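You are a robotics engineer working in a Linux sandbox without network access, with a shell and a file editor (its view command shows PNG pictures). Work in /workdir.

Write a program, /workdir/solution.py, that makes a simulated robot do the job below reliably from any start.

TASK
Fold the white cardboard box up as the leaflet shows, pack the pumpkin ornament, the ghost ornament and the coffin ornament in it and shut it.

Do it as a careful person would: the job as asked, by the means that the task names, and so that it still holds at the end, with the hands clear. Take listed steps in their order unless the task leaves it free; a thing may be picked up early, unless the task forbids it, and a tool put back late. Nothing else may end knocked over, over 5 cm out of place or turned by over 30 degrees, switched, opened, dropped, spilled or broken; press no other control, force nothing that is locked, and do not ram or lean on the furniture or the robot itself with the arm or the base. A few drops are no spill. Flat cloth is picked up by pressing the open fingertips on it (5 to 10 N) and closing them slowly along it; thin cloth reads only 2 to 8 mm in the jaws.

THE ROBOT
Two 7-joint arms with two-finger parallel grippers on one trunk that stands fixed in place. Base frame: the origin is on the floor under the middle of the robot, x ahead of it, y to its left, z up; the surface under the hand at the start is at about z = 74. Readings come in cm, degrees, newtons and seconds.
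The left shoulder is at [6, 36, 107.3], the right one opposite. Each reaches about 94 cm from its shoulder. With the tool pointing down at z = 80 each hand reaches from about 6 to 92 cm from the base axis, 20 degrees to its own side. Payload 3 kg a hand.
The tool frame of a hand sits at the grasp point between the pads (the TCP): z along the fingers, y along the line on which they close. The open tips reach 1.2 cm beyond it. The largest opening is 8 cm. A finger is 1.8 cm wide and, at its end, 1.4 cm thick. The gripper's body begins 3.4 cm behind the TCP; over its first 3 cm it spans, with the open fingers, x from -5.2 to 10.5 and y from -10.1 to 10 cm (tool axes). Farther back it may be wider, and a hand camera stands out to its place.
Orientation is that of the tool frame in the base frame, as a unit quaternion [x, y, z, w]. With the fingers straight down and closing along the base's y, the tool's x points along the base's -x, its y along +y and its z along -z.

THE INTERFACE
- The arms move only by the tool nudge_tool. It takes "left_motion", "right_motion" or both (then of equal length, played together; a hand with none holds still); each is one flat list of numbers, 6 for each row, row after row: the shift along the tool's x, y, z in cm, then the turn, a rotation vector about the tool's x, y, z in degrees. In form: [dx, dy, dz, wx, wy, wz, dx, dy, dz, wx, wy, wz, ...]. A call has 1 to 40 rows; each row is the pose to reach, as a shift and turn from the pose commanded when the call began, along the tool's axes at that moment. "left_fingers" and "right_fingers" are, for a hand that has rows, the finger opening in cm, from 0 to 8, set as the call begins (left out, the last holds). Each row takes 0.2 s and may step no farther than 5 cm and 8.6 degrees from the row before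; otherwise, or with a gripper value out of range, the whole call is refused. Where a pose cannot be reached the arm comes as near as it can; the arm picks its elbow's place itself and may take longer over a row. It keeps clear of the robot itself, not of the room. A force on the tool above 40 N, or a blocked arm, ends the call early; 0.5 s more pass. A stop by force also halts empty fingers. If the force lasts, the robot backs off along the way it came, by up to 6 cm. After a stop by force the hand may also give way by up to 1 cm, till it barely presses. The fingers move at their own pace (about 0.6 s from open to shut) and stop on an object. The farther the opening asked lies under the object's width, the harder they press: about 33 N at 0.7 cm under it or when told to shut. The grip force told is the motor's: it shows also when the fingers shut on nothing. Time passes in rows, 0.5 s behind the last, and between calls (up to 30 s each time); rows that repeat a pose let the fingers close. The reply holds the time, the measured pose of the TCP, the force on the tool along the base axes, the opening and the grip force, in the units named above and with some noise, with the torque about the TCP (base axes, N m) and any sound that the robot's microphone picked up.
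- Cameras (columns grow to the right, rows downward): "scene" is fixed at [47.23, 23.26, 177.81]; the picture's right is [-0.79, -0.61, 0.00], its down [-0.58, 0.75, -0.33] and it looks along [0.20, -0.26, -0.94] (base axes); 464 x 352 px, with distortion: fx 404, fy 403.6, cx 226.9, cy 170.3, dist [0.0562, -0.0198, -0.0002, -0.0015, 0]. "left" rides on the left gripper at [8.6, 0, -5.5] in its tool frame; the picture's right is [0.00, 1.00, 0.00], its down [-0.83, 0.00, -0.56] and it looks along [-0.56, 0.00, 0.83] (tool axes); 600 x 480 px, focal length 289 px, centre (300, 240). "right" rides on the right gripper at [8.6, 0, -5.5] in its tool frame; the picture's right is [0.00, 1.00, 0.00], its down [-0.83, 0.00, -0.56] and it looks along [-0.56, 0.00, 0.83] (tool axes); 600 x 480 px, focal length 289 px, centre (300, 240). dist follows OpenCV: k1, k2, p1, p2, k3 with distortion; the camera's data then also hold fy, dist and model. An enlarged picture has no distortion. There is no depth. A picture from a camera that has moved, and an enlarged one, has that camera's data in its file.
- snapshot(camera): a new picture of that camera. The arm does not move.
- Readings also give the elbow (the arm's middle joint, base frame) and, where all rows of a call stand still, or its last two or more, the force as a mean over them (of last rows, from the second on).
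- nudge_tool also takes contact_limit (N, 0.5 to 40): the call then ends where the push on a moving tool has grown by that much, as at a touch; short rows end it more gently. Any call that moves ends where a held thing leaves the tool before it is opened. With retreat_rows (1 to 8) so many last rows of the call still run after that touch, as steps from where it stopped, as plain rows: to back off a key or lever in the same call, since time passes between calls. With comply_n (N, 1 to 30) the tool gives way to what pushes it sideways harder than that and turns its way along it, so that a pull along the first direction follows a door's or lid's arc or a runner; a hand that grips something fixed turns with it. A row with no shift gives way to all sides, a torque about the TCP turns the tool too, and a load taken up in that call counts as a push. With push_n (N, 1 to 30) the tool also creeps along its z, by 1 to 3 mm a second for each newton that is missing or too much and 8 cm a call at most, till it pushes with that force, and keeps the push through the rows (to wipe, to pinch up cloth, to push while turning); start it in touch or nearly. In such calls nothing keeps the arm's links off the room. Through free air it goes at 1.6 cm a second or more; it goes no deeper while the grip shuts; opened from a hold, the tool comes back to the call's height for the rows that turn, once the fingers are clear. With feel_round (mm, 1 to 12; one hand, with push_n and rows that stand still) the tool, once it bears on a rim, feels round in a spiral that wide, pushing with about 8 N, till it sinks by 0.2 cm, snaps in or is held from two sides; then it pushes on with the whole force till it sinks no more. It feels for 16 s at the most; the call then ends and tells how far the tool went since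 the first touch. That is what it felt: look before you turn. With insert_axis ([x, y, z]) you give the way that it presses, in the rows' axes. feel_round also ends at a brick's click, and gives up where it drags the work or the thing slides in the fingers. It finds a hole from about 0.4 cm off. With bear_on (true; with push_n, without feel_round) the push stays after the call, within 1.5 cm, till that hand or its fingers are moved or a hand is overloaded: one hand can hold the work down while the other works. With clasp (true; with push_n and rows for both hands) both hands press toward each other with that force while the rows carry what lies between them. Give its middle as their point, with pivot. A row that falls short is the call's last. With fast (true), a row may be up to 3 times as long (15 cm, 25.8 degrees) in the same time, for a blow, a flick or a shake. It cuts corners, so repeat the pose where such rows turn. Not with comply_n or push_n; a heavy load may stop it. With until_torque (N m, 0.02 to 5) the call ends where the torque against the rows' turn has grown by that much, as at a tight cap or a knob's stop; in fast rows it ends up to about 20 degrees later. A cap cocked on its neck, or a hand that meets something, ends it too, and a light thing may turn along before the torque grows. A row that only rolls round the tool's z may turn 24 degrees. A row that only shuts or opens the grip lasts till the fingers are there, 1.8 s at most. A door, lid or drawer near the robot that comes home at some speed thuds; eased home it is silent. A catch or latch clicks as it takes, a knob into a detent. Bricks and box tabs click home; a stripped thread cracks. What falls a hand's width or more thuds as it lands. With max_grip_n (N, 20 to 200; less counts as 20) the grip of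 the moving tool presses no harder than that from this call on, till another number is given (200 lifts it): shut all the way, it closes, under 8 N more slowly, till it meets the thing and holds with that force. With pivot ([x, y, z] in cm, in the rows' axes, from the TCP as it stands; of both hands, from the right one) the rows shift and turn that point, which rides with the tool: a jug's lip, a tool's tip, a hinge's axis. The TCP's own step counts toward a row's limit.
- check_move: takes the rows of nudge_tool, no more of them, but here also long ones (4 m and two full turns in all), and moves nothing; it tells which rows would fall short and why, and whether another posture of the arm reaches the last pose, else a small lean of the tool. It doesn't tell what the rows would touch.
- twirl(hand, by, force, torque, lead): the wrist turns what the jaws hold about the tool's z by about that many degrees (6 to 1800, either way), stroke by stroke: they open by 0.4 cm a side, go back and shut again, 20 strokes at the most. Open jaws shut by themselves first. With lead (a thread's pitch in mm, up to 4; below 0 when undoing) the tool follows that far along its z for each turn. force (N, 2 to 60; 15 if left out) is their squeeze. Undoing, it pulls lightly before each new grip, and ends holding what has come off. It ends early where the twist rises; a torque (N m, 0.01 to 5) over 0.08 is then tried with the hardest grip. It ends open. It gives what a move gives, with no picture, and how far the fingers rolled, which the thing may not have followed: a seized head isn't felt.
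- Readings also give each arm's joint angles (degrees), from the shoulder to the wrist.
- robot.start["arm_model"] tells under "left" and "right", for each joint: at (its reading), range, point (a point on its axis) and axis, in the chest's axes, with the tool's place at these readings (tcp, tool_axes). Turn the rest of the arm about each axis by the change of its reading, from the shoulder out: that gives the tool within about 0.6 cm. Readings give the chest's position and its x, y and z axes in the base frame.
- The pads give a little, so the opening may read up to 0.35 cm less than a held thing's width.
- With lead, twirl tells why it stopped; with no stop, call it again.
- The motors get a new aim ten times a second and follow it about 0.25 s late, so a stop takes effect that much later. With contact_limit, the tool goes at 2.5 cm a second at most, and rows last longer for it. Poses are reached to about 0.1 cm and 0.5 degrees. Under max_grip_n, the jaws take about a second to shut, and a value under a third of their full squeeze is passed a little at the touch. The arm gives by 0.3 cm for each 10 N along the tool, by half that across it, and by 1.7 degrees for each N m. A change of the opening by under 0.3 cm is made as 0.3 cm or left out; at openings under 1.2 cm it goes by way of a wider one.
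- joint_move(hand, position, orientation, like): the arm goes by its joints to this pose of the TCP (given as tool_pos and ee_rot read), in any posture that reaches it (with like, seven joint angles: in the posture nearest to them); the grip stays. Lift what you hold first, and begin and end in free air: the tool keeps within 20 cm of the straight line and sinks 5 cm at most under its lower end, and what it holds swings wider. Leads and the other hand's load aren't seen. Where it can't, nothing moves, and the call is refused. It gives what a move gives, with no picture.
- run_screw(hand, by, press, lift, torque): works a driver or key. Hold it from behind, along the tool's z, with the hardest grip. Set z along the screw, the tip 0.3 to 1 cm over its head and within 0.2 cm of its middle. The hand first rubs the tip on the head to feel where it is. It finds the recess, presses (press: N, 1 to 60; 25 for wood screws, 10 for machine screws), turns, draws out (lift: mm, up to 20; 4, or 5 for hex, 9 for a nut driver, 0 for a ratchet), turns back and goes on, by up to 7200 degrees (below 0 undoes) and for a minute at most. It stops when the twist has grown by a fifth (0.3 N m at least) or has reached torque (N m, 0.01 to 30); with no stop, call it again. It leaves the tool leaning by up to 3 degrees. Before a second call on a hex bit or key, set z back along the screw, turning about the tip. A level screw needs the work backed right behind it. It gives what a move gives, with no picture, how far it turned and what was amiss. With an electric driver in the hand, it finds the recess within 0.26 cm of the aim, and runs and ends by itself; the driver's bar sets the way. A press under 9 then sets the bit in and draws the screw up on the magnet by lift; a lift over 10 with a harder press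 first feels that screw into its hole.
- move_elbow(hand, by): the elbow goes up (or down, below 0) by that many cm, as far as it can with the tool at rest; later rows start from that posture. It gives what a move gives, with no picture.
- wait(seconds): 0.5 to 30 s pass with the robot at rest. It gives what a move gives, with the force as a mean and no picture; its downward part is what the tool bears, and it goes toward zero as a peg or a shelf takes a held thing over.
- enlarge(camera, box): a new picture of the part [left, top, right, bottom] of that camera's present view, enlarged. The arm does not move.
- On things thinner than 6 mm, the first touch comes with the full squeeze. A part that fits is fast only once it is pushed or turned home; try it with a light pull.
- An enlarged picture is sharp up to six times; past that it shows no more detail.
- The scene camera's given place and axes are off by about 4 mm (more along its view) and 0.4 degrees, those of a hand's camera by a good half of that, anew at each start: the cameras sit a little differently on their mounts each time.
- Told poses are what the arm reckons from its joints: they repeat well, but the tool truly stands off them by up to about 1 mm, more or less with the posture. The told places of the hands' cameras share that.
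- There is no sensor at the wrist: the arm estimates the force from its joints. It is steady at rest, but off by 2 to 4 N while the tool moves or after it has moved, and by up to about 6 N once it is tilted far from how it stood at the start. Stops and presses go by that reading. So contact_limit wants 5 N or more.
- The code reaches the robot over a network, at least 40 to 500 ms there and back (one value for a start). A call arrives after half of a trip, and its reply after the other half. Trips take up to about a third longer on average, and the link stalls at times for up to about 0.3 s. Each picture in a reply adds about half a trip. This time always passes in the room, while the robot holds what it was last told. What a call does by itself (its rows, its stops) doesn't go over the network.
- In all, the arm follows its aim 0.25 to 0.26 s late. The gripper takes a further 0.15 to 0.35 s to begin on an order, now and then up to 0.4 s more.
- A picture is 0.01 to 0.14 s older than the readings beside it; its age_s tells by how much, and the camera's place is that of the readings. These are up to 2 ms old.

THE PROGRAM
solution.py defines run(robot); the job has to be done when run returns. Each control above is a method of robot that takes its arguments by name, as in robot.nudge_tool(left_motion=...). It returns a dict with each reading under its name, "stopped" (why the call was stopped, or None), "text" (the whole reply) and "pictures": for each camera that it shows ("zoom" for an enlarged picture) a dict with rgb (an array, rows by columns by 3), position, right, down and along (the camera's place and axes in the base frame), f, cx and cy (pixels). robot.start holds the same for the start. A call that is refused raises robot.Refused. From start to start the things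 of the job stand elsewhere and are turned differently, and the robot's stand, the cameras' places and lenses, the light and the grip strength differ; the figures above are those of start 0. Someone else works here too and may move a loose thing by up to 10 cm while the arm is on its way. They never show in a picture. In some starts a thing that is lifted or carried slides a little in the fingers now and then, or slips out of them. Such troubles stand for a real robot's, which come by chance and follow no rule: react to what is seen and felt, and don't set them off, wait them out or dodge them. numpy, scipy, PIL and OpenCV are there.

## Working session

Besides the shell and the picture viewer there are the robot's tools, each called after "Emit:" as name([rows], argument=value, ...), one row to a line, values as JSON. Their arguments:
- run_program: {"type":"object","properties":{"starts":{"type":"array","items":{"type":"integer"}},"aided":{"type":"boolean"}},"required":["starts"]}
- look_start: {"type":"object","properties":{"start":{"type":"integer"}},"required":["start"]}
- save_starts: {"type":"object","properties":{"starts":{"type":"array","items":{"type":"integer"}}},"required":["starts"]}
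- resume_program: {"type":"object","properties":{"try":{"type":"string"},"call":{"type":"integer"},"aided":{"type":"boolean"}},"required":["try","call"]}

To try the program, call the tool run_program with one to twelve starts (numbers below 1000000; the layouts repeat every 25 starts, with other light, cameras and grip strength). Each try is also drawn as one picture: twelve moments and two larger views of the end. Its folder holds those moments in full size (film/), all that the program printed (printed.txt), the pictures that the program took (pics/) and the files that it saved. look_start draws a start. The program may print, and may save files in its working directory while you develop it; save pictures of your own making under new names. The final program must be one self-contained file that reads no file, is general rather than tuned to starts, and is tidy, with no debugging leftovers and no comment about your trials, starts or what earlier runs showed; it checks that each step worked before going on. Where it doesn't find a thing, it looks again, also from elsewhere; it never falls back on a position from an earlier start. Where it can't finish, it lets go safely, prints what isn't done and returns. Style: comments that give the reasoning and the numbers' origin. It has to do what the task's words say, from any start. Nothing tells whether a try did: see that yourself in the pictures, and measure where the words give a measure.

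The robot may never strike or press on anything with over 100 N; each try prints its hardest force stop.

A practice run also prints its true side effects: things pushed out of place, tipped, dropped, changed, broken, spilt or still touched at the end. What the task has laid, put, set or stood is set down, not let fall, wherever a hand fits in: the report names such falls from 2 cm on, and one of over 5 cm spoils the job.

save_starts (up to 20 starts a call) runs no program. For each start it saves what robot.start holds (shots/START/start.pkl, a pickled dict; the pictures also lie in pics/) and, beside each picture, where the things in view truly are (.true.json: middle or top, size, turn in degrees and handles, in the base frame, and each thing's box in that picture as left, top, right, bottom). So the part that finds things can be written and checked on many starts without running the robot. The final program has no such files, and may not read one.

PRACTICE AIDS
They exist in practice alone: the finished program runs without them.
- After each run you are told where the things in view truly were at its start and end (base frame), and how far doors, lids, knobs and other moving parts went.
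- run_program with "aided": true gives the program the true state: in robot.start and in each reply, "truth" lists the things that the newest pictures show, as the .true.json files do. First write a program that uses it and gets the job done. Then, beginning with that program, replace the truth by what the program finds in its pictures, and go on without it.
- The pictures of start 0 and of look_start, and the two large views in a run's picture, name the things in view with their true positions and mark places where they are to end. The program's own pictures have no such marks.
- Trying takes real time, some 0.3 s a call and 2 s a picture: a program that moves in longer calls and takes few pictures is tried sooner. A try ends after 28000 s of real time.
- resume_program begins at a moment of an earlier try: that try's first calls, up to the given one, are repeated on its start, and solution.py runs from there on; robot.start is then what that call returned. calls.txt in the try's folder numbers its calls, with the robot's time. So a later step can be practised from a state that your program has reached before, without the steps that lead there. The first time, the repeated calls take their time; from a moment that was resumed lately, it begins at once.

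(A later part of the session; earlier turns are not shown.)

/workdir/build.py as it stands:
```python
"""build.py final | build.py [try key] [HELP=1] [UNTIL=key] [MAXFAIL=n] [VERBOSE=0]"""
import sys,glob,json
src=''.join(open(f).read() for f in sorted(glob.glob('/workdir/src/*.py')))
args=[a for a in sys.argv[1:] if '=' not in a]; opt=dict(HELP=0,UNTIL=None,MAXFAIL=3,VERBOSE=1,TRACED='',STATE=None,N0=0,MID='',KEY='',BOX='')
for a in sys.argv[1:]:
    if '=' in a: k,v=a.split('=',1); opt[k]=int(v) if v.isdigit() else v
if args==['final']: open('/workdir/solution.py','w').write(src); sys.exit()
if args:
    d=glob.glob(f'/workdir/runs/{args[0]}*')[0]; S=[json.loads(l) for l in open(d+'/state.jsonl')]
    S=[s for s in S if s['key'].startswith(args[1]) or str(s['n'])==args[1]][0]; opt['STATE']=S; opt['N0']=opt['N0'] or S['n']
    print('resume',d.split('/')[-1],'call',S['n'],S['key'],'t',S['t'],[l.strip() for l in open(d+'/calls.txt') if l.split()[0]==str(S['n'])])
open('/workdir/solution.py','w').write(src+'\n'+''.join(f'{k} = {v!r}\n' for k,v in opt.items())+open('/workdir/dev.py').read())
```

```bash
cd /workdir && cat dev.py; cat lint.py; cat check.py | head -60
```

```text
# ======================= development tail =======================
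import builtins, json, pickle, time, traceback
np.set_printoptions(precision=2, suppress=True, linewidth=200)
def print(*a):
    with open('log.txt', 'a') as f: builtins.print(*a, file=f)
TRACE = [0]; NAMES = set(Job.__dict__) | set(Lookout.__dict__)
class Spy:
    def __init__(s, robot): s.r = robot; s.start = robot.start; s.Refused = robot.Refused; s.n = N0; s.t = robot.start['t']; s.T = {}; s.note(robot.start)
    def note(s, r):
        s.t = r.get('t', s.t); t = r.get('truth') or []
        if isinstance(t, dict): t = t.get('things', [])
        s.now = {x['name'].replace('white cardboard box ', '').replace('white cardboard box', 'box'): x for x in t}; s.T.update(s.now)
    def __getattr__(s, k):
        def call(**kw):
            r = getattr(s.r, k)(**kw); s.n += 1; s.note(r)
            if 'left_joint angles' in r and k in ('nudge_tool', 'move_elbow'):
                with open('q.jsonl', 'a') as o: o.write(json.dumps([s.n, [f.name for f in traceback.extract_stack() if f.name in NAMES][:3], *(np.array(r[h + x]).tolist() for x in ('_joint angles', '_force', '_tool_pos') for h in HANDS)]) + '\n')
            for l in r['text'].split('\n'):
                if l.startswith('heard') or 'out of reach' in l or (k == 'check_move' and 'every row' not in r['text']): print(f'  [{s.n}] {l[:170]}')
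            if TRACE[0] and k == 'nudge_tool':
                c = changes(JOB, .7); h = [h for h in HANDS if h + '_motion' in kw][0]
                if c or h + '_fingers' in kw: print(f'    [{s.n}]', c, f'{h[0]} w{r[h + "_grip_width"]} g{r[h + "_grasp_force"]:.0f} z{r[h + "_tool_pos"][2] - 74:.2f} F{r[h + "_force"][1]:.0f},{r[h + "_force"][2]:.0f}')
            if r.get('stopped'): print(f'  [{s.n}] STOP', r['stopped'][:150])
            return r
        return call
def short(n): return ''.join(w[0] for w in n.split()).upper() if ' ' in n else n
def true_angles(job, T):
    far, near = ('right', 'left') if job.box.lid_side > 0 else ('left', 'right'); out = {}
    for n in PANELS:
        k = n.replace('far', far).replace('near', near).replace('wing', 'lid wing').replace('flap', 'lid flap')
        if k in T and 'now' in T[k]: out[n] = T[k]['now']
    return out
def nm(n): return {'far wing': 'fw', 'near wing': 'nw'}.get(n, short(n))
LAST = {}
def changes(job, lim=1.9):
    if not job.box: return ''
    out = []; b = job.robot.T.get('box')
    if b:
        d = np.round([b['centre'][0] - job.box.x, b['centre'][1] - job.box.y], 1)
        if np.abs(d).max() > .15 and (lim > 1 or np.abs(d - LAST.get('off', 0)).max() > .11): LAST['off'] = d; out.append(f'off{d}')
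    for n, a in true_angles(job, job.robot.now).items():
        if abs(a - LAST.get(n, 0)) > lim: LAST[n] = a; out.append(f'{nm(n)}={a:.0f}')
    return ' '.join(out)
_fit, _init, _pic, _match = locate, Job.__init__, Job.picture, match_ornament
FIT = {}
def locate(*a, **k):
    r = _fit(*a, **k); FIT['share'] = r[1]; FIT['box'] = r[0]; return r
def match_ornament(name, plan, *a):
    r = _match(name, plan, *a); t = JOB.robot.T.get(name + ' ornament')
    print(f'  [{JOB.robot.n}] {name} s{r[0]:.2f} {r[1][:2]} {np.degrees(np.arctan2(r[2][1], r[2][0])) - 90:.0f}', *([t['centre'], t['yaw'], t['tilt']] if t else [])); return r
_patch = find_patch
def find_patch(name, *a):
    p = _patch(name, *a); t = JOB.robot.T.get(name + ' ornament')
    print(f'  [{JOB.robot.n}] patch', p and f'{p.middle[:2]} {p.across[:2]} w{p.width:.1f}', *([t['centre'], t['yaw'], t['tilt']] if t else [])); return p
def init(s, robot):
    global JOB; JOB = s; _init(s, robot)
    if STATE:
        s.aim = {h: Pose(np.array(p), np.array(R)) for h, (p, R) in STATE['aim'].items()}; s.box = Box(*STATE['box'])
        s.mounts = {k: np.array(v) for k, v in STATE['mounts'].items()}; s.strip = tuple(STATE['strip']); s.clicks = STATE.get('clicks', 0); s.tint = np.array(STATE.get('tint', [1.08, 1, .92])); s.fallen = {k: np.array(v) for k, v in STATE.get('fallen', {}).items()}
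    if MID:
        s.aim = {h: s.pose(h) for h in HANDS}
        if BOX: s.box = s.box.moved(*map(float, BOX.split(',')))
def picture(s, cam):
    p = _pic(s, cam); p.n = s.robot.n; return p
Job.__init__, Job.picture = init, picture
_measure = Job.measure
def measure(s, pictures, creases=(), **k):
    prior = s.box; t0 = time.process_time(); mounts = [p.mount for p in pictures]; FIT.clear()
    try: _measure(s, pictures, creases, **k); err = None
    except Trouble as e: err = e
    b = s.robot.T.get('box'); A = true_angles(s, s.robot.T); got = FIT['box']
    with open('looks.pkl', 'ab') as f: pickle.dump(dict(pics=[(p.n, p.camera, p.mount, p.blockers) for p in pictures], prior=(prior.x, prior.y, prior.yaw, prior.angles), creases=list(creases), true=b and (*b['centre'][:2], b['yaw'], A)), f)
    o = f'  [{s.robot.n}] look {pictures[0].camera[0]} s{FIT["share"]:.2f} ({got.x:.1f},{got.y:.1f},{got.yaw:.0f})'
    if b: o += f' e{np.array([got.x - b["centre"][0], got.y - b["centre"][1], wrapped(got.yaw - b["yaw"])])}'
    o += ''.join(f' {nm(n)}={a:.0f}' + (f'/{A[n]:.0f}' if n in A else '') for n, a in got.angles.items() if n in creases or abs(a - A.get(n, a)) > 4 or n == 'lid' and a)
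    print(o + (f' {time.process_time() - t0:.0f}s' if time.process_time() - t0 > 4 else ''))
    if HELP and b:
        bad = err or np.hypot(got.x - b['centre'][0], got.y - b['centre'][1]) > .3 or any(abs(a - A.get(n, a)) > 8 for n, a in got.angles.items())
        if bad: print('   ^ truth used'); s.box = Box(*b['centre'][:2], b['yaw'], {n: A.get(n, a) for n, a in got.angles.items()}); return
    if err: raise err
Job.measure = measure
SKIP = [KEY or STATE['key']] if STATE else []
def top(name):
    f = getattr(Job, name)
    def g(s, *a):
        key = f'{name}{list(a)}'
        if SKIP:
            if key != SKIP[0]: return
            SKIP.pop()
        if UNTIL and key.startswith(UNTIL): raise SystemExit
        with open('state.jsonl', 'a') as o: o.write(json.dumps(dict(key=key, n=s.robot.n, t=s.robot.t, aim={h: [p.tolist(), R.tolist()] for h, (p, R) in s.aim.items()}, box=[s.box.x, s.box.y, s.box.yaw, s.box.angles], mounts={k: v.tolist() for k, v in s.mounts.items()}, strip=list(s.strip), clicks=s.clicks, tint=s.tint.tolist(), fallen={k: v.tolist() for k, v in s.fallen.items()}), default=float) + '\n')
        print(f'== [{s.robot.n}] {key} t{s.robot.t:.0f}' + (f' strip{np.array(s.strip)}' if name == 'raise_sides' else '')); return f(s, *a)
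    setattr(Job, name, g)
for n in 'raise_sides fold_ears lock_front_wall raise_back_wall lay_lid_back fold_lid_panels pack shut'.split(): top(n)
def sub(name):
    f = getattr(Job, name)
    def g(s, *a, **k):
        TRACE[0] += name in TRACED
        try: r = f(s, *a, **k)
        finally: TRACE[0] -= name in TRACED
        h = a[0] if a and isinstance(a[0], str) and a[0] in HANDS else None
        o = f' lag{s.lag(h)} F{s.reading[h + "_force"][2]:.0f}' if name == 'press' else f' z{r:.2f}' if name == 'feel' else f' w{s.opening("right")}' if name == 'take' else f' {a[1]}/{s.robot.T.get("box", {}).get("tilt")}' if name == 'tilt_box' else ''
        if name == 'press' and s.robot.T.get('box', {}).get('tilt'): o += f' TILT{s.robot.T["box"]["tilt"]}'
        c = changes(s)
        if VERBOSE or c: print(f'  [{s.robot.n}] {name}{o} {c}')
        return r
    setattr(Job, name, g)
for n in 'tilt_box press feel lift_edge bend_inward fold_ear square_sides raise_front_wall roll_front_wall seat_tabs fold_flap take set_down level_top swing_lid_over tuck_flap press_lid_home'.split():
    if hasattr(Job, n): sub(n)
def once(name):
    f = getattr(Job, name); left = [1]
    def g(s, *a, **k):
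        if left: return left.pop()
        return f(s, *a, **k)
    setattr(Job, name, g)
for n in MID.split(',') if MID else (): once(n)
_let = Job.let_go; FAILS = [0]
def let_go(s):
    print('   at', ' < '.join(f'{f.name}' for f in traceback.extract_tb(__import__('sys').exc_info()[2])[::-1] if f.name not in ('g', 'run', '<lambda>', 'call')), changes(s), {h[0]: s.pose(h).place for h in HANDS})
    FAILS[0] += 1
    if FAILS[0] > MAXFAIL: raise SystemExit
    _let(s)
Job.let_go = let_go
_run = run
def run(robot):
    spy = Spy(robot)
    try: _run(spy)
    except SystemExit: print('dev stop')
    except Exception: print(traceback.format_exc()[-900:])
    T = spy.T; o = ''
    if 'box' in T:
        A = true_angles(JOB, T); b = Box(*T['box']['centre'][:2], T['box']['yaw'])
        o = f' box({b.x:.0f},{b.y:.0f},{b.yaw:.0f}) ' + ' '.join(f'{nm(n)}={A.get(n, -1):.0f}' for n in ('front wall', 'back wall', 'lid', 'flap', 'far wing', 'near wing'))
    print(f'end [{spy.n}] t{spy.t:.0f}' + o)
import ast,re
s=open('solution.py').read(); t=ast.parse(s)
used={n.id for n in ast.walk(t) if isinstance(n,ast.Name) and isinstance(n.ctx,ast.Load)}|{n.attr for n in ast.walk(t) if isinstance(n,ast.Attribute)}
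for n in ast.walk(t):
    if isinstance(n,(ast.FunctionDef,ast.ClassDef)) and n.name not in used and n.name not in('run','__init__'): print('unused def',n.name)
    if isinstance(n,ast.FunctionDef):
        loads={x.id for x in ast.walk(n) if isinstance(x,ast.Name) and isinstance(x.ctx,ast.Load)}
        for x in ast.walk(n):
            if isinstance(x,ast.Name) and isinstance(x.ctx,ast.Store) and x.id not in loads and x.id!='_': print('unused local',n.name,x.id)
        for a in n.args.args:
            if a.arg not in loads and a.arg!='self': print('unused arg',n.name,a.arg)
for n in t.body:
    if isinstance(n,ast.Assign):
        for x in ast.walk(n.targets[0]):
            if isinstance(x,ast.Name) and x.id not in used: print('unused const',x.id)
for i,l in enumerate(s.split('\n'),1):
    if len(l)>120: print('long',i,len(l))
    if re.search(r'(?i)#.*\b(trial run|run \d|start \d|earlier|seen in|tries)\b',l): print(i,l)
print(len(s.split('\n')))
from geo import *
from scipy.spatial import ConvexHull
from scipy.optimize import nnls
import cv2
def cdist(A,B):
    """distance between convex hulls (0 if they overlap)"""
    lb=np.linalg.norm(np.maximum(0,np.maximum(A.min(0)-B.max(0),B.min(0)-A.max(0))))
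    if lb>4: return lb
    c=A.mean(0); M=np.zeros((5,len(A)+len(B))); M[:3]=np.vstack([A-c,c-B]).T; M[3,:len(A)]=1e3; M[4,len(A):]=1e3
    x,_=nnls(M,[0,0,0,1e3,1e3],maxiter=2000); return np.linalg.norm(M[:3]@x)
def placed(pose,w): return {n:P@pose[1].T+pose[0] for n,P in hand_parts(w).items()}
def segd(a,b,c,d):
    t=np.linspace(0,1,12)[:,None]; return np.linalg.norm((a+(b-a)*t)[:,None]-(c+(d-c)*t)[None],axis=2).min()
def clear(hands,A,lim=.5):
    """hands: {name:(pose in box frame,w)}; returns list of (dist,what) below lim"""
    PP=panel_pts(A); H={k:placed(*v) for k,v in hands.items()}; out=[]
    for k,parts in H.items():
        for n,P in parts.items():
            if P[:,2].min()<lim: out.append((P[:,2].min(),f'{k}.{n}|mat'))
            for m,Q in PP.items():
                d=cdist(P,Q)
                if d<lim: out.append((d,f'{k}.{n}|{m}'))
    if len(H)==2:
        a,b=H
        for n,P in H[a].items():
            for m,Q in H[b].items():
                d=cdist(P,Q)
                if d<max(lim,1): out.append((d,f'{a}.{n}|{b}.{m}'))
    return out
def arms(O,B,poses,Q):
    """IK for {hand:pose in box frame}; Q holds last joints. returns text"""
    t='';C={}
    for h,(p,R) in poses.items():
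        q,e=ik(h,O+B@p,B@R,Q.get(h)); Q[h]=q; lo,hi=np.array(AM[h]['range']).T; mg=np.minimum(q-lo,hi-q); mg[3]=min(mg[3],q[3]-27)
        t+=f'{h[0]}:'+(f'FAIL{e:.1f}' if e>.1 else 'ok')+f'(j{mg.argmin()+1}:{mg.min():.0f}) '; C[h]=arm_caps(h,q)
    if len(C)==2:
        d=min((segd(a[0],a[1],b[0],b[1])-a[2]-b[2],n+'|'+m) for n,a in C['left'].items() for m,b in C['right'].items()); t+=f'arm {d[0]:.1f} {d[1]}'
    return t
def fmt(c): return ' '.join(f'{n}:{d:.1f}' for d,n in sorted(c))
def draw(hands,A,az=30,el=25,size=420,span=40,c=(0,0,5)):
    v=np.array([np.cos(np.radians(el))*np.sin(np.radians(az)),-np.cos(np.radians(el))*np.cos(np.radians(az)),np.sin(np.radians(el))]); r=unit(np.cross([0,0,1],v)); u=np.cross(v,r)
    im=np.full((size,size,3),255,np.uint8); zb=np.full((size,size),-1e9); items=[(P,(200,190,150)) for P in panel_pts(A).values()]
    for i,(k,hv) in enumerate(hands.items()): items+=[(P,((120,160,255),(255,130,130))[i]) for P in placed(*hv).values()]
    for P,col in items:
        h=ConvexHull(P); S=np.c_[((P-c)@r/span+.5)*size,(.5-(P-c)@u/span)*size,(P-c)@v]
        for s,eq in zip(h.simplices,h.equations):
            if eq[:3]@v<1e-3: continue
            m=np.zeros((size,size),np.uint8); cv2.fillConvexPoly(m,np.int32(S[s,:2]*16),1,shift=4); ys,xs=np.nonzero(m)
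            co=np.linalg.lstsq(np.c_[S[s,:2],np.ones(3)],S[s,2],rcond=None)[0]; z=np.clip(co[0]*xs+co[1]*ys+co[2],S[s,2].min(),S[s,2].max()); k=z>zb[ys,xs]
            zb[ys[k],xs[k]]=z[k]; im[ys[k],xs[k]]=np.array(col)*(.6+.4*eq[:3]@unit(v+u*.8+r*.4))
    return im
```

```bash
cd /workdir && cat runs/082_start283/printed.txt runs/082_start290/printed.txt; ls runs | tail -40; ls runs/081_start270
```

```text
Trying to lock the front wall: stopped in row 4 (left hand): the arm was blocked (forearm on the other arm); the commanded pose is now the measured one
The box is folded, packed and shut.
Trying to pack the coffin: the fingers did not get the coffin
The box is folded, packed and shut.
067_start251
067_start254
067_start263
068_start233
069_start233
070_start233
071_start233
072_start233
073_start233
074_start233
075_start233
076_start233
077_start233
078_start233
079_start233
080_start233
081_start270
081_start272
081_start275
081_start276
081_start277
081_start278
081_start279
081_start280
081_start281
081_start282
081_start284
081_start288
082_start283
082_start285
082_start286
082_start287
082_start289
082_start290
082_start291
082_start292
082_start294
082_start295
082_start297
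082_start313
calls.txt
film
film.png
log.txt
looks.pkl
pics
printed.txt
q.jsonl
solution.py
state.jsonl
```

```bash
cd /workdir && cp solution.py final_082.py && python3 build.py MAXFAIL=1 && cat dry.py | head -80
```

```text
import sys,glob,pickle
import check,geo
from vis import truth0
exec(''.join(open(f).read() for f in sorted(glob.glob('/workdir/src/*.py'))))
np.set_printoptions(precision=1,suppress=True,linewidth=200)
import inspect
class Fake:
    class Refused(Exception): pass
    def __init__(s,k):
        s.start=pickle.load(open(f'shots/{k}/start.pkl','rb')); s.t=0; s.n=0; s.issues={}
        s.P={h:Pose(np.array(s.start[h+'_tool_pos']),upright(0)) for h in HANDS}; s.w={h:8 for h in HANDS}; s.q={h:np.array(s.start[h+'_joint angles']) for h in HANDS}
    def read(s,text=''):
        s.n+=1; r=dict(t=s.t,text=text,stopped=None)
        for h in HANDS: r.update({h+'_tool_pos':s.P[h].place,h+'_ee_rot':Rotation.from_matrix(s.P[h].axes).as_quat(),h+'_force':[0,0,0],h+'_grip_width':s.w[h]})
        return r
    def rows(s,h,m):
        p,R=s.P[h]; return [Pose(p+R@r[:3],R@Rotation.from_rotvec(r[3:],degrees=True).as_matrix()) for r in np.reshape(m,(-1,6))]
    def flag(s,kind,v):
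        w='<'.join([f.function for f in inspect.stack(0) if f.function in Job.__dict__ or f.function in Lookout.__dict__ or f.function=='park'][:3]); k=(w,kind); s.issues[k]=min(v,s.issues.get(k,99))
    def ik(s,h,P,q):
        q,e=geo.ik(h,*P,q,it=30)
        if e>.3:
            q2,e2=geo.ik(h,*P,None,it=120)
            if e2<e: q,e=q2,e2
        return q,e
    def nudge_tool(s,**k):
        for h in HANDS:
            if h+'_motion' not in k: continue
            s.w[h]=k.get(h+'_fingers',s.w[h]); assert 0<=s.w[h]<=8; rows=s.rows(h,k[h+'_motion']); assert len(rows)<=40; s.t+=.2*len(rows)+.7
            for i,r in enumerate(rows):
                assert np.linalg.norm(r.place-s.P[h].place)<5 and np.degrees(Rotation.from_matrix(r.axes.T@s.P[h].axes).magnitude())<8.6
                s.P[h]=r
                if i%2 and i<len(rows)-1: continue
                s.q[h],e=s.ik(h,r,s.q[h])
                if e>.3: s.flag('REACH '+h,-e)
                elif s.q[h][3]<36: s.flag('stretch '+h,s.q[h][3])
                H={x:check.placed(s.P[x],s.w[x]) for x in HANDS}
                if np.linalg.norm(s.P['left'].place-s.P['right'].place)<32:
                    d=min((check.cdist(A,B),a+'|'+b) for a,A in H['left'].items() for b,B in H['right'].items())
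                    if d[0]<2: s.flag('hands '+d[1],d[0])
                C={x:geo.arm_caps(x,s.q[x]) for x in HANDS}
                d=min(check.segd(a[0],a[1],b[0],b[1])-a[2]-b[2] for a in C['left'].values() for b in C['right'].values())
                if d<7: s.flag('arms',d)
                for x,o in (HANDS,HANDS[::-1]):
                    for cn,(a,b,rad) in C[o].items():
                        pts=a+(b-a)*np.linspace(0,1,8)[:,None]
                        if np.linalg.norm(pts-s.P[x].place,axis=1).min()>30: continue
                        loc=(pts-s.P[x].place)@s.P[x].axes
                        d=np.linalg.norm(np.maximum(0,np.abs(loc-[0,0,-6.7])-[2.2,10.1,3.3]),axis=1).min()-rad
                        if d<5: s.flag(f'{x} body|{cn}',d)
                for n,A in H[h].items():
                    if n[:3] in('tip','fin'): continue
                    if A[:,2].min()<74.8: s.flag('table '+n,A[:,2].min()-74)
                    if A[:,2].min()<80 and JOB.box:
                        for m,B in JOB.box.corners().items():
                            d=check.cdist(A,B)
                            if d<.3: s.flag(f'{n}|{m}',d)
        return s.read()
    def wait(s,seconds): s.t+=seconds; return s.read()
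    def joint_move(s,hand,like,**k): s.t+=2; s.q[hand]=geo.ik(hand,*s.P[hand],like,200)[0]; return s.read()
    def move_elbow(s,**k): return s.read()
    def check_move(s,**k):
        (key,m),=k.items(); h=key.split('_')[0]
        return s.read('every row is in reach' if all(s.ik(h,r,s.q[h])[1]<.3 for r in s.rows(h,m)) else 'no')
REST={'side':83,'ear':90,'wing':93,'flap':62,'front wall':90,'lid':92,'back wall':22}
SEAT=Job.seat_tabs
def setup(k):
    T=truth0(k); b=T['white cardboard box']; g=globals(); at={}
    g['search_box']=lambda *a: Box(*b['centre'][:2],b['yaw']); g['fit_box']=g['locate']=lambda box,*a,**k:(box,1)
    g['scan_crease']=lambda box,p,n:box
    gh=T['ghost ornament']; yr=gh['centre'][1]+4.5+13*abs(cosd(gh['yaw'])); yl={5:32,17:32,18:37,19:37,21:37}.get(k,42)
    g['card_tint']=lambda *a:1; g['free_strip']=lambda *a:(yr,yl)
    Job.picture=lambda s,c: type('P',(),dict(camera=c,mount=0)); Job.feel=lambda s,h,p,d:(s.move(h,p.up(-.3)),p.place[2]-.3)[1]
    Job.press=lambda s,h,p,f,touching=False: s.move(h,p); Job.lag=lambda s,h: np.zeros(3) if inspect.stack(0)[1].function!='lift_edge' or 'missing' not in open('/workdir/src/e_job.py').read() or 'bite' not in inspect.stack(0)[1].frame.f_locals else inspect.stack(0)[1].frame.f_locals['flat']*.33
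    def spot(s,name,near,span,scale):
        t=T[name+' ornament']
        if inspect.stack(0)[1].function=='inspect' and inspect.stack(0)[2].function=='pack': return 1,near,None
        at['w']=ORNAMENTS[name].width; return 1,np.array([*t['centre'][:2],ORNAMENT_TOP]),np.array([-sind(t['yaw']),cosd(t['yaw']),0])
    Job.spot=spot; Job.opening=lambda s,h: at.get('w',0); Job.clicks=property(lambda s:2*('w2' in at),lambda s,v:0); st=SEAT; Job.seat_tabs=lambda s:(st(s),at.update(w2=1))
_i=Job.__init__
```

Emit:
run_program(starts=[292,283,290], aided=true)

```text
start 292: the program ran to its end; ended at 1153 s after 598 calls; force stops 0; side effects: order box flap is still touched; coffin ornament was let fall 5 cm into its place; picture: runs/083_start292/film.png
truly, at the start (base frame, cm): white cardboard box middle [64.8, 13.9, 74.1], turned -149.0 degrees; pumpkin ornament middle [78.5, -32.6, 75.8], turned 77.0 degrees; white cardboard box inside top [64.9, 13.7, 74.3], turned -149.0 degrees; ghost ornament middle [70.1, -30.7, 75.8], turned 77.0 degrees; coffin ornament middle [61.6, -28.7, 75.8], turned 77.0 degrees; ornament board middle [70.1, -30.7, 74.4], turned 77.0 degrees; white cardboard box front wall middle [59.2, 22.9, 74.1], turned to -0.0 degrees (shut 90.0, open 0.0); white cardboard box right lid wing middle [68.0, -8.8, 74.1], turned to 0.0 degrees (shut 90.0, open 0.0); white cardboard box wall top middle [57.8, 25.3, 74.1], turned to -0.0 degrees (shut 90.0, open 0.0); white cardboard box left front ear middle [67.8, 28.3, 74.1], turned to -0.0 degrees (shut 90.0, open 0.0); white cardboard box left side middle [73.4, 19.2, 74.1], turned to -0.0 degrees (shut 90.0, open 0.0); white cardboard box inner wall middle [56.3, 27.7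, 74.1], turned to 0.0 degrees (shut 90.0, open 0.0); white cardboard box right front ear middle [50.5, 17.8, 74.1], turned to -0.0 degrees (shut 90.0, open 0.0); white cardboard box right side middle [56.1, 8.6, 74.1], turned to -0.0 degrees (shut 90.0, open 0.0); white cardboard box right back ear middle [61.7, -0.4, 74.1], turned to 0.0 degrees (shut 90.0, open 0.0); pumpkin lid middle [78.6, -46.5, 77.7], turned -90.0 degrees
truly, at the end (base frame, cm): white cardboard box middle [63.9, 13.3, 74.1], turned 179.0 degrees; pumpkin ornament middle [66.7, 10.6, 75.2], turned 92.0 degrees; white cardboard box inside top [63.9, 13.1, 74.3], turned 179.0 degrees; ghost ornament middle [60.4, 10.1, 75.2], turned 87.0 degrees; coffin ornament middle [60.4, -13.0, 75.2], turned 86.0 degrees; white cardboard box lid flap middle [63.5, -16.7, 75.4], turned to 39.0 degrees (shut 90.0, open 0.0); white cardboard box right lid wing middle [56.6, -7.7, 76.1], turned to 95.5 degrees (shut 90.0, open 0.0); white cardboard box lid middle [63.6, -7.5, 74.2], turned to -1.2 degrees (shut 90.0, open 0.0); white cardboard box left lid wing middle [70.6, -7.9, 76.1], turned to 96.4 degrees (shut 90.0, open 0.0); ornament board middle [70.1, -30.7, 74.4], turned 77.0 degrees; folded orange t-shirt middle [70.6, 44.6, 77.1], turned -89.0 degrees; white cardboard box back wall middle [63.7, 2.6, 74.2], turned to 0.9 degrees (shut 90.0, open 0.0); folded orange t-shirt middle [71.6, 45.0, 75.0], turned -91.0 degrees; white cardboard box right back ear middle [58.8, 5.3, 76.6], turned to 86.0 degrees (shut 90.0, open 0.0); white cardboard box left back ear middle [68.7, 5.2, 76.6], turned to 86.7 degrees (shut 90.0, open 0.0); white cardboard box wall top middle [64.0, 21.1, 79.1], turned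 to 82.1 degrees (shut 90.0, open 0.0)
truly, parts that move: white cardboard box front wall turns from 90 (shut) to 0 (open) degrees: -0 at the start, -0 to 90.6 on the way, 89.5 at the end; white cardboard box right lid wing turns from 90 (shut) to 0 (open) degrees: 0 at the start, 0 to 162.4 on the way, 95.5 at the end; white cardboard box wall top turns from 90 (shut) to 0 (open) degrees: -0 at the start, -0 to 88.4 on the way, 82.1 at the end; white cardboard box left front ear turns from 90 (shut) to 0 (open) degrees: -0 at the start, -9 to 156.6 on the way, 89.6 at the end; white cardboard box left side turns from 90 (shut) to 0 (open) degrees: -0 at the start, -0 to 140.6 on the way, 89 at the end; white cardboard box inner wall turns from 90 (shut) to 0 (open) degrees: 0 at the start, 0 to 110.7 on the way, 97 at the end; white cardboard box right front ear turns from 90 (shut) to 0 (open) degrees: -0 at the start, -13.4 to 158.6 on the way, 89.6 at the end; white cardboard box right side turns from 90 (shut) to 0 (open) degrees: -0 at the start, -0 to 142.6 on the way, 89 at the end

start 283: the program ran to its end; ended at 739 s after 324 calls; force stops 0; side effects: none; picture: runs/083_start283/film.png
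truly, at the start (base frame, cm): white cardboard box middle [66.5, 21.2, 74.1], turned 166.0 degrees; pumpkin ornament middle [57.8, -22.3, 75.8], turned -79.0 degrees; white cardboard box inside top [66.5, 21.1, 74.3], turned 166.0 degrees; ghost ornament middle [66.2, -20.7, 75.8], turned -79.0 degrees; coffin ornament middle [74.9, -19.1, 75.8], turned -79.0 degrees; white cardboard box right side middle [56.7, 23.6, 74.1], turned to -0.0 degrees (shut 90.0, open 0.0); white cardboard box back wall middle [64.0, 10.9, 74.1], turned to -0.0 degrees (shut 90.0, open 0.0); white cardboard box front wall middle [69.0, 31.6, 74.1], turned to -0.0 degrees (shut 90.0, open 0.0); white cardboard box right back ear middle [54.2, 13.3, 74.1], turned to 0.0 degrees (shut 90.0, open 0.0); ornament board middle [66.2, -20.7, 74.4], turned -79.0 degrees; white cardboard box right front ear middle [59.2, 34.0, 74.1], turned to -0.0 degrees (shut 90.0, open 0.0); white cardboard box lid flap middle [59.4, -8.3, 74.1], turned to 0.0 degrees (shut 90.0, open 0.0); white cardboard box left side middle [76.3, 18.9, 74.1], turned to -0.0 degrees (shut 90.0, open 0.0); white cardboard box wall top middle [69.6, 34.3, 74.1], turned to -0.0 degrees (shut 90.0, open 0.0); white cardboard box inner wall middle [70.3, 36.9, 74.1], turned to 0.0 degrees (shut 90.0, open 0.0); white cardboard box left back ear middle [73.8, 8.6, 74.1], turned to 0.0 degrees (shut 90.0, open 0.0)
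truly, at the end (base frame, cm): white cardboard box middle [60.6, 20.5, 74.2], turned -179.0 degrees; pumpkin ornament middle [57.8, -22.3, 75.8], turned -79.0 degrees; white cardboard box inside top [60.6, 20.4, 74.3], turned -179.0 degrees; ghost ornament middle [66.2, -20.7, 75.8], turned -79.0 degrees; coffin ornament middle [74.9, -19.1, 75.8], turned -79.0 degrees; white cardboard box right front ear middle [55.5, 28.4, 76.8], turned to 88.4 degrees (shut 90.0, open 0.0); white cardboard box inner wall middle [60.4, 29.3, 79.7], turned to 47.3 degrees (shut 90.0, open 0.0); white cardboard box front wall middle [60.4, 30.2, 76.1], turned to 52.0 degrees (shut 90.0, open 0.0); white cardboard box wall top middle [60.4, 31.6, 78.4], turned to 55.6 degrees (shut 90.0, open 0.0); white cardboard box right back ear middle [55.6, 12.6, 76.8], turned to 89.7 degrees (shut 90.0, open 0.0); white cardboard box left back ear middle [65.9, 12.8, 76.9], turned to 90.9 degrees (shut 90.0, open 0.0); white cardboard box back wall middle [60.7, 9.9, 74.1], turned to -0.0 degrees (shut 90.0, open 0.0); white cardboard box right side middle [52.7, 20.4, 76.6], turned to 85.1 degrees (shut 90.0, open 0.0); white cardboard box left side middle [68.5, 20.6, 76.6], turned to 82.9 degrees (shut 90.0, open 0.0); white cardboard box left front ear middle [65.5, 28.5, 76.9], turned to 88.2 degrees (shut 90.0, open 0.0); white cardboard box lid middle [60.9, -0.2, 74.1], turned to 0.0 degrees (shut 90.0, open 0.0)
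truly, parts that move: white cardboard box right side turns from 90 (shut) to 0 (open) degrees: -0 at the start, -0 to 143.4 on the way, 85.1 at the end; white cardboard box back wall turns from 90 (shut) to 0 (open) degrees: -0 at the start, -0.1 to 2.1 on the way, -0 at the end; white cardboard box front wall turns from 90 (shut) to 0 (open) degrees: -0 at the start, -0 to 90.5 on the way, 52 at the end; white cardboard box right back ear turns from 90 (shut) to 0 (open) degrees: 0 at the start, -16 to 156.1 on the way, 89.7 at the end; white cardboard box right front ear turns from 90 (shut) to 0 (open) degrees: -0 at the start, -15.3 to 157.2 on the way, 88.4 at the end; white cardboard box lid flap turns from 90 (shut) to 0 (open) degrees: 0 at the start, 0 to 0 on the way, 0 at the end; white cardboard box left side turns from 90 (shut) to 0 (open) degrees: -0 at the start, -0 to 139.8 on the way, 82.9 at the end; white cardboard box wall top turns from 90 (shut) to 0 (open) degrees: -0 at the start, -0 to 65.3 on the way, 55.6 at the end

start 290: the program ran to its end; ended at 1410 s after 720 calls; force stops 0; side effects: none; picture: runs/083_start290/film.png
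truly, at the start (base frame, cm): white cardboard box middle [65.0, 12.5, 74.1], turned 157.0 degrees; pumpkin ornament middle [60.4, -24.2, 75.8], turned -86.0 degrees; white cardboard box inside top [64.9, 12.4, 74.3], turned 157.0 degrees; ghost ornament middle [69.0, -23.6, 75.8], turned -86.0 degrees; coffin ornament middle [77.8, -23.0, 75.8], turned -86.0 degrees; white cardboard box lid flap middle [52.9, -15.3, 74.1], turned to 0.0 degrees (shut 90.0, open 0.0); white cardboard box right side middle [55.7, 16.6, 74.1], turned to -0.0 degrees (shut 90.0, open 0.0); white cardboard box right front ear middle [60.0, 26.4, 74.1], turned to -0.0 degrees (shut 90.0, open 0.0); white cardboard box right back ear middle [51.5, 6.9, 74.1], turned to 0.0 degrees (shut 90.0, open 0.0); ornament board middle [69.0, -23.6, 74.4], turned -86.0 degrees; white cardboard box lid middle [56.7, -6.5, 74.1], turned to -0.0 degrees (shut 90.0, open 0.0); white cardboard box front wall middle [69.2, 22.3, 74.1], turned to -0.0 degrees (shut 90.0, open 0.0); white cardboard box back wall middle [60.7, 2.8, 74.1], turned to -0.0 degrees (shut 90.0, open 0.0); white cardboard box right lid wing middle [48.2, -3.2, 74.1], turned to 0.0 degrees (shut 90.0, open 0.0); white cardboard box left lid wing middle [64.9, -10.4, 74.1], turned to 0.0 degrees (shut 90.0, open 0.0); white cardboard box wall top middle [70.3, 24.8, 74.1], turned to -0.0 degrees (shut 90.0, open 0.0)
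truly, at the end (base frame, cm): white cardboard box middle [62.4, 14.0, 74.1], turned 180.0 degrees; pumpkin ornament middle [65.6, 11.9, 75.2], turned -94.0 degrees; white cardboard box inside top [62.4, 13.8, 74.3], turned 180.0 degrees; ghost ornament middle [59.1, 11.5, 75.2], turned -90.0 degrees; coffin ornament middle [60.7, 16.8, 75.2], turned 0.0 degrees; white cardboard box wall top middle [62.4, 21.8, 79.1], turned to 89.8 degrees (shut 90.0, open 0.0); white cardboard box front wall middle [62.4, 22.2, 76.6], turned to 89.5 degrees (shut 90.0, open 0.0); white cardboard box inner wall middle [62.4, 21.5, 76.6], turned to 90.7 degrees (shut 90.0, open 0.0); white cardboard box right side middle [54.8, 14.0, 76.6], turned to 89.6 degrees (shut 90.0, open 0.0); white cardboard box right lid wing middle [55.4, 13.5, 76.9], turned to 95.4 degrees (shut 90.0, open 0.0); white cardboard box lid middle [62.4, 13.3, 78.8], turned to 94.5 degrees (shut 90.0, open 0.0); ornament board middle [69.0, -23.6, 74.4], turned -86.0 degrees
truly, parts that move: white cardboard box lid flap turns from 90 (shut) to 0 (open) degrees: 0 at the start, -15 to 110.6 on the way, 83.7 at the end; white cardboard box right side turns from 90 (shut) to 0 (open) degrees: -0 at the start, -0 to 143.7 on the way, 89.6 at the end; white cardboard box right front ear turns from 90 (shut) to 0 (open) degrees: -0 at the start, -16.4 to 158.5 on the way, 89.6 at the end; white cardboard box right back ear turns from 90 (shut) to 0 (open) degrees: 0 at the start, -16.7 to 157.8 on the way, 89.4 at the end; white cardboard box lid turns from 90 (shut) to 0 (open) degrees: -0 at the start, -3.4 to 94.5 on the way, 94.5 at the end; white cardboard box front wall turns from 90 (shut) to 0 (open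) degrees: -0 at the start, -0 to 90.5 on the way, 89.5 at the end; white cardboard box back wall turns from 90 (shut) to 0 (open) degrees: -0 at the start, -1.6 to 90.5 on the way, 87.6 at the end; white cardboard box right lid wing turns from 90 (shut) to 0 (open) degrees: 0 at the start, 0 to 163.4 on the way, 95.4 at the end
```

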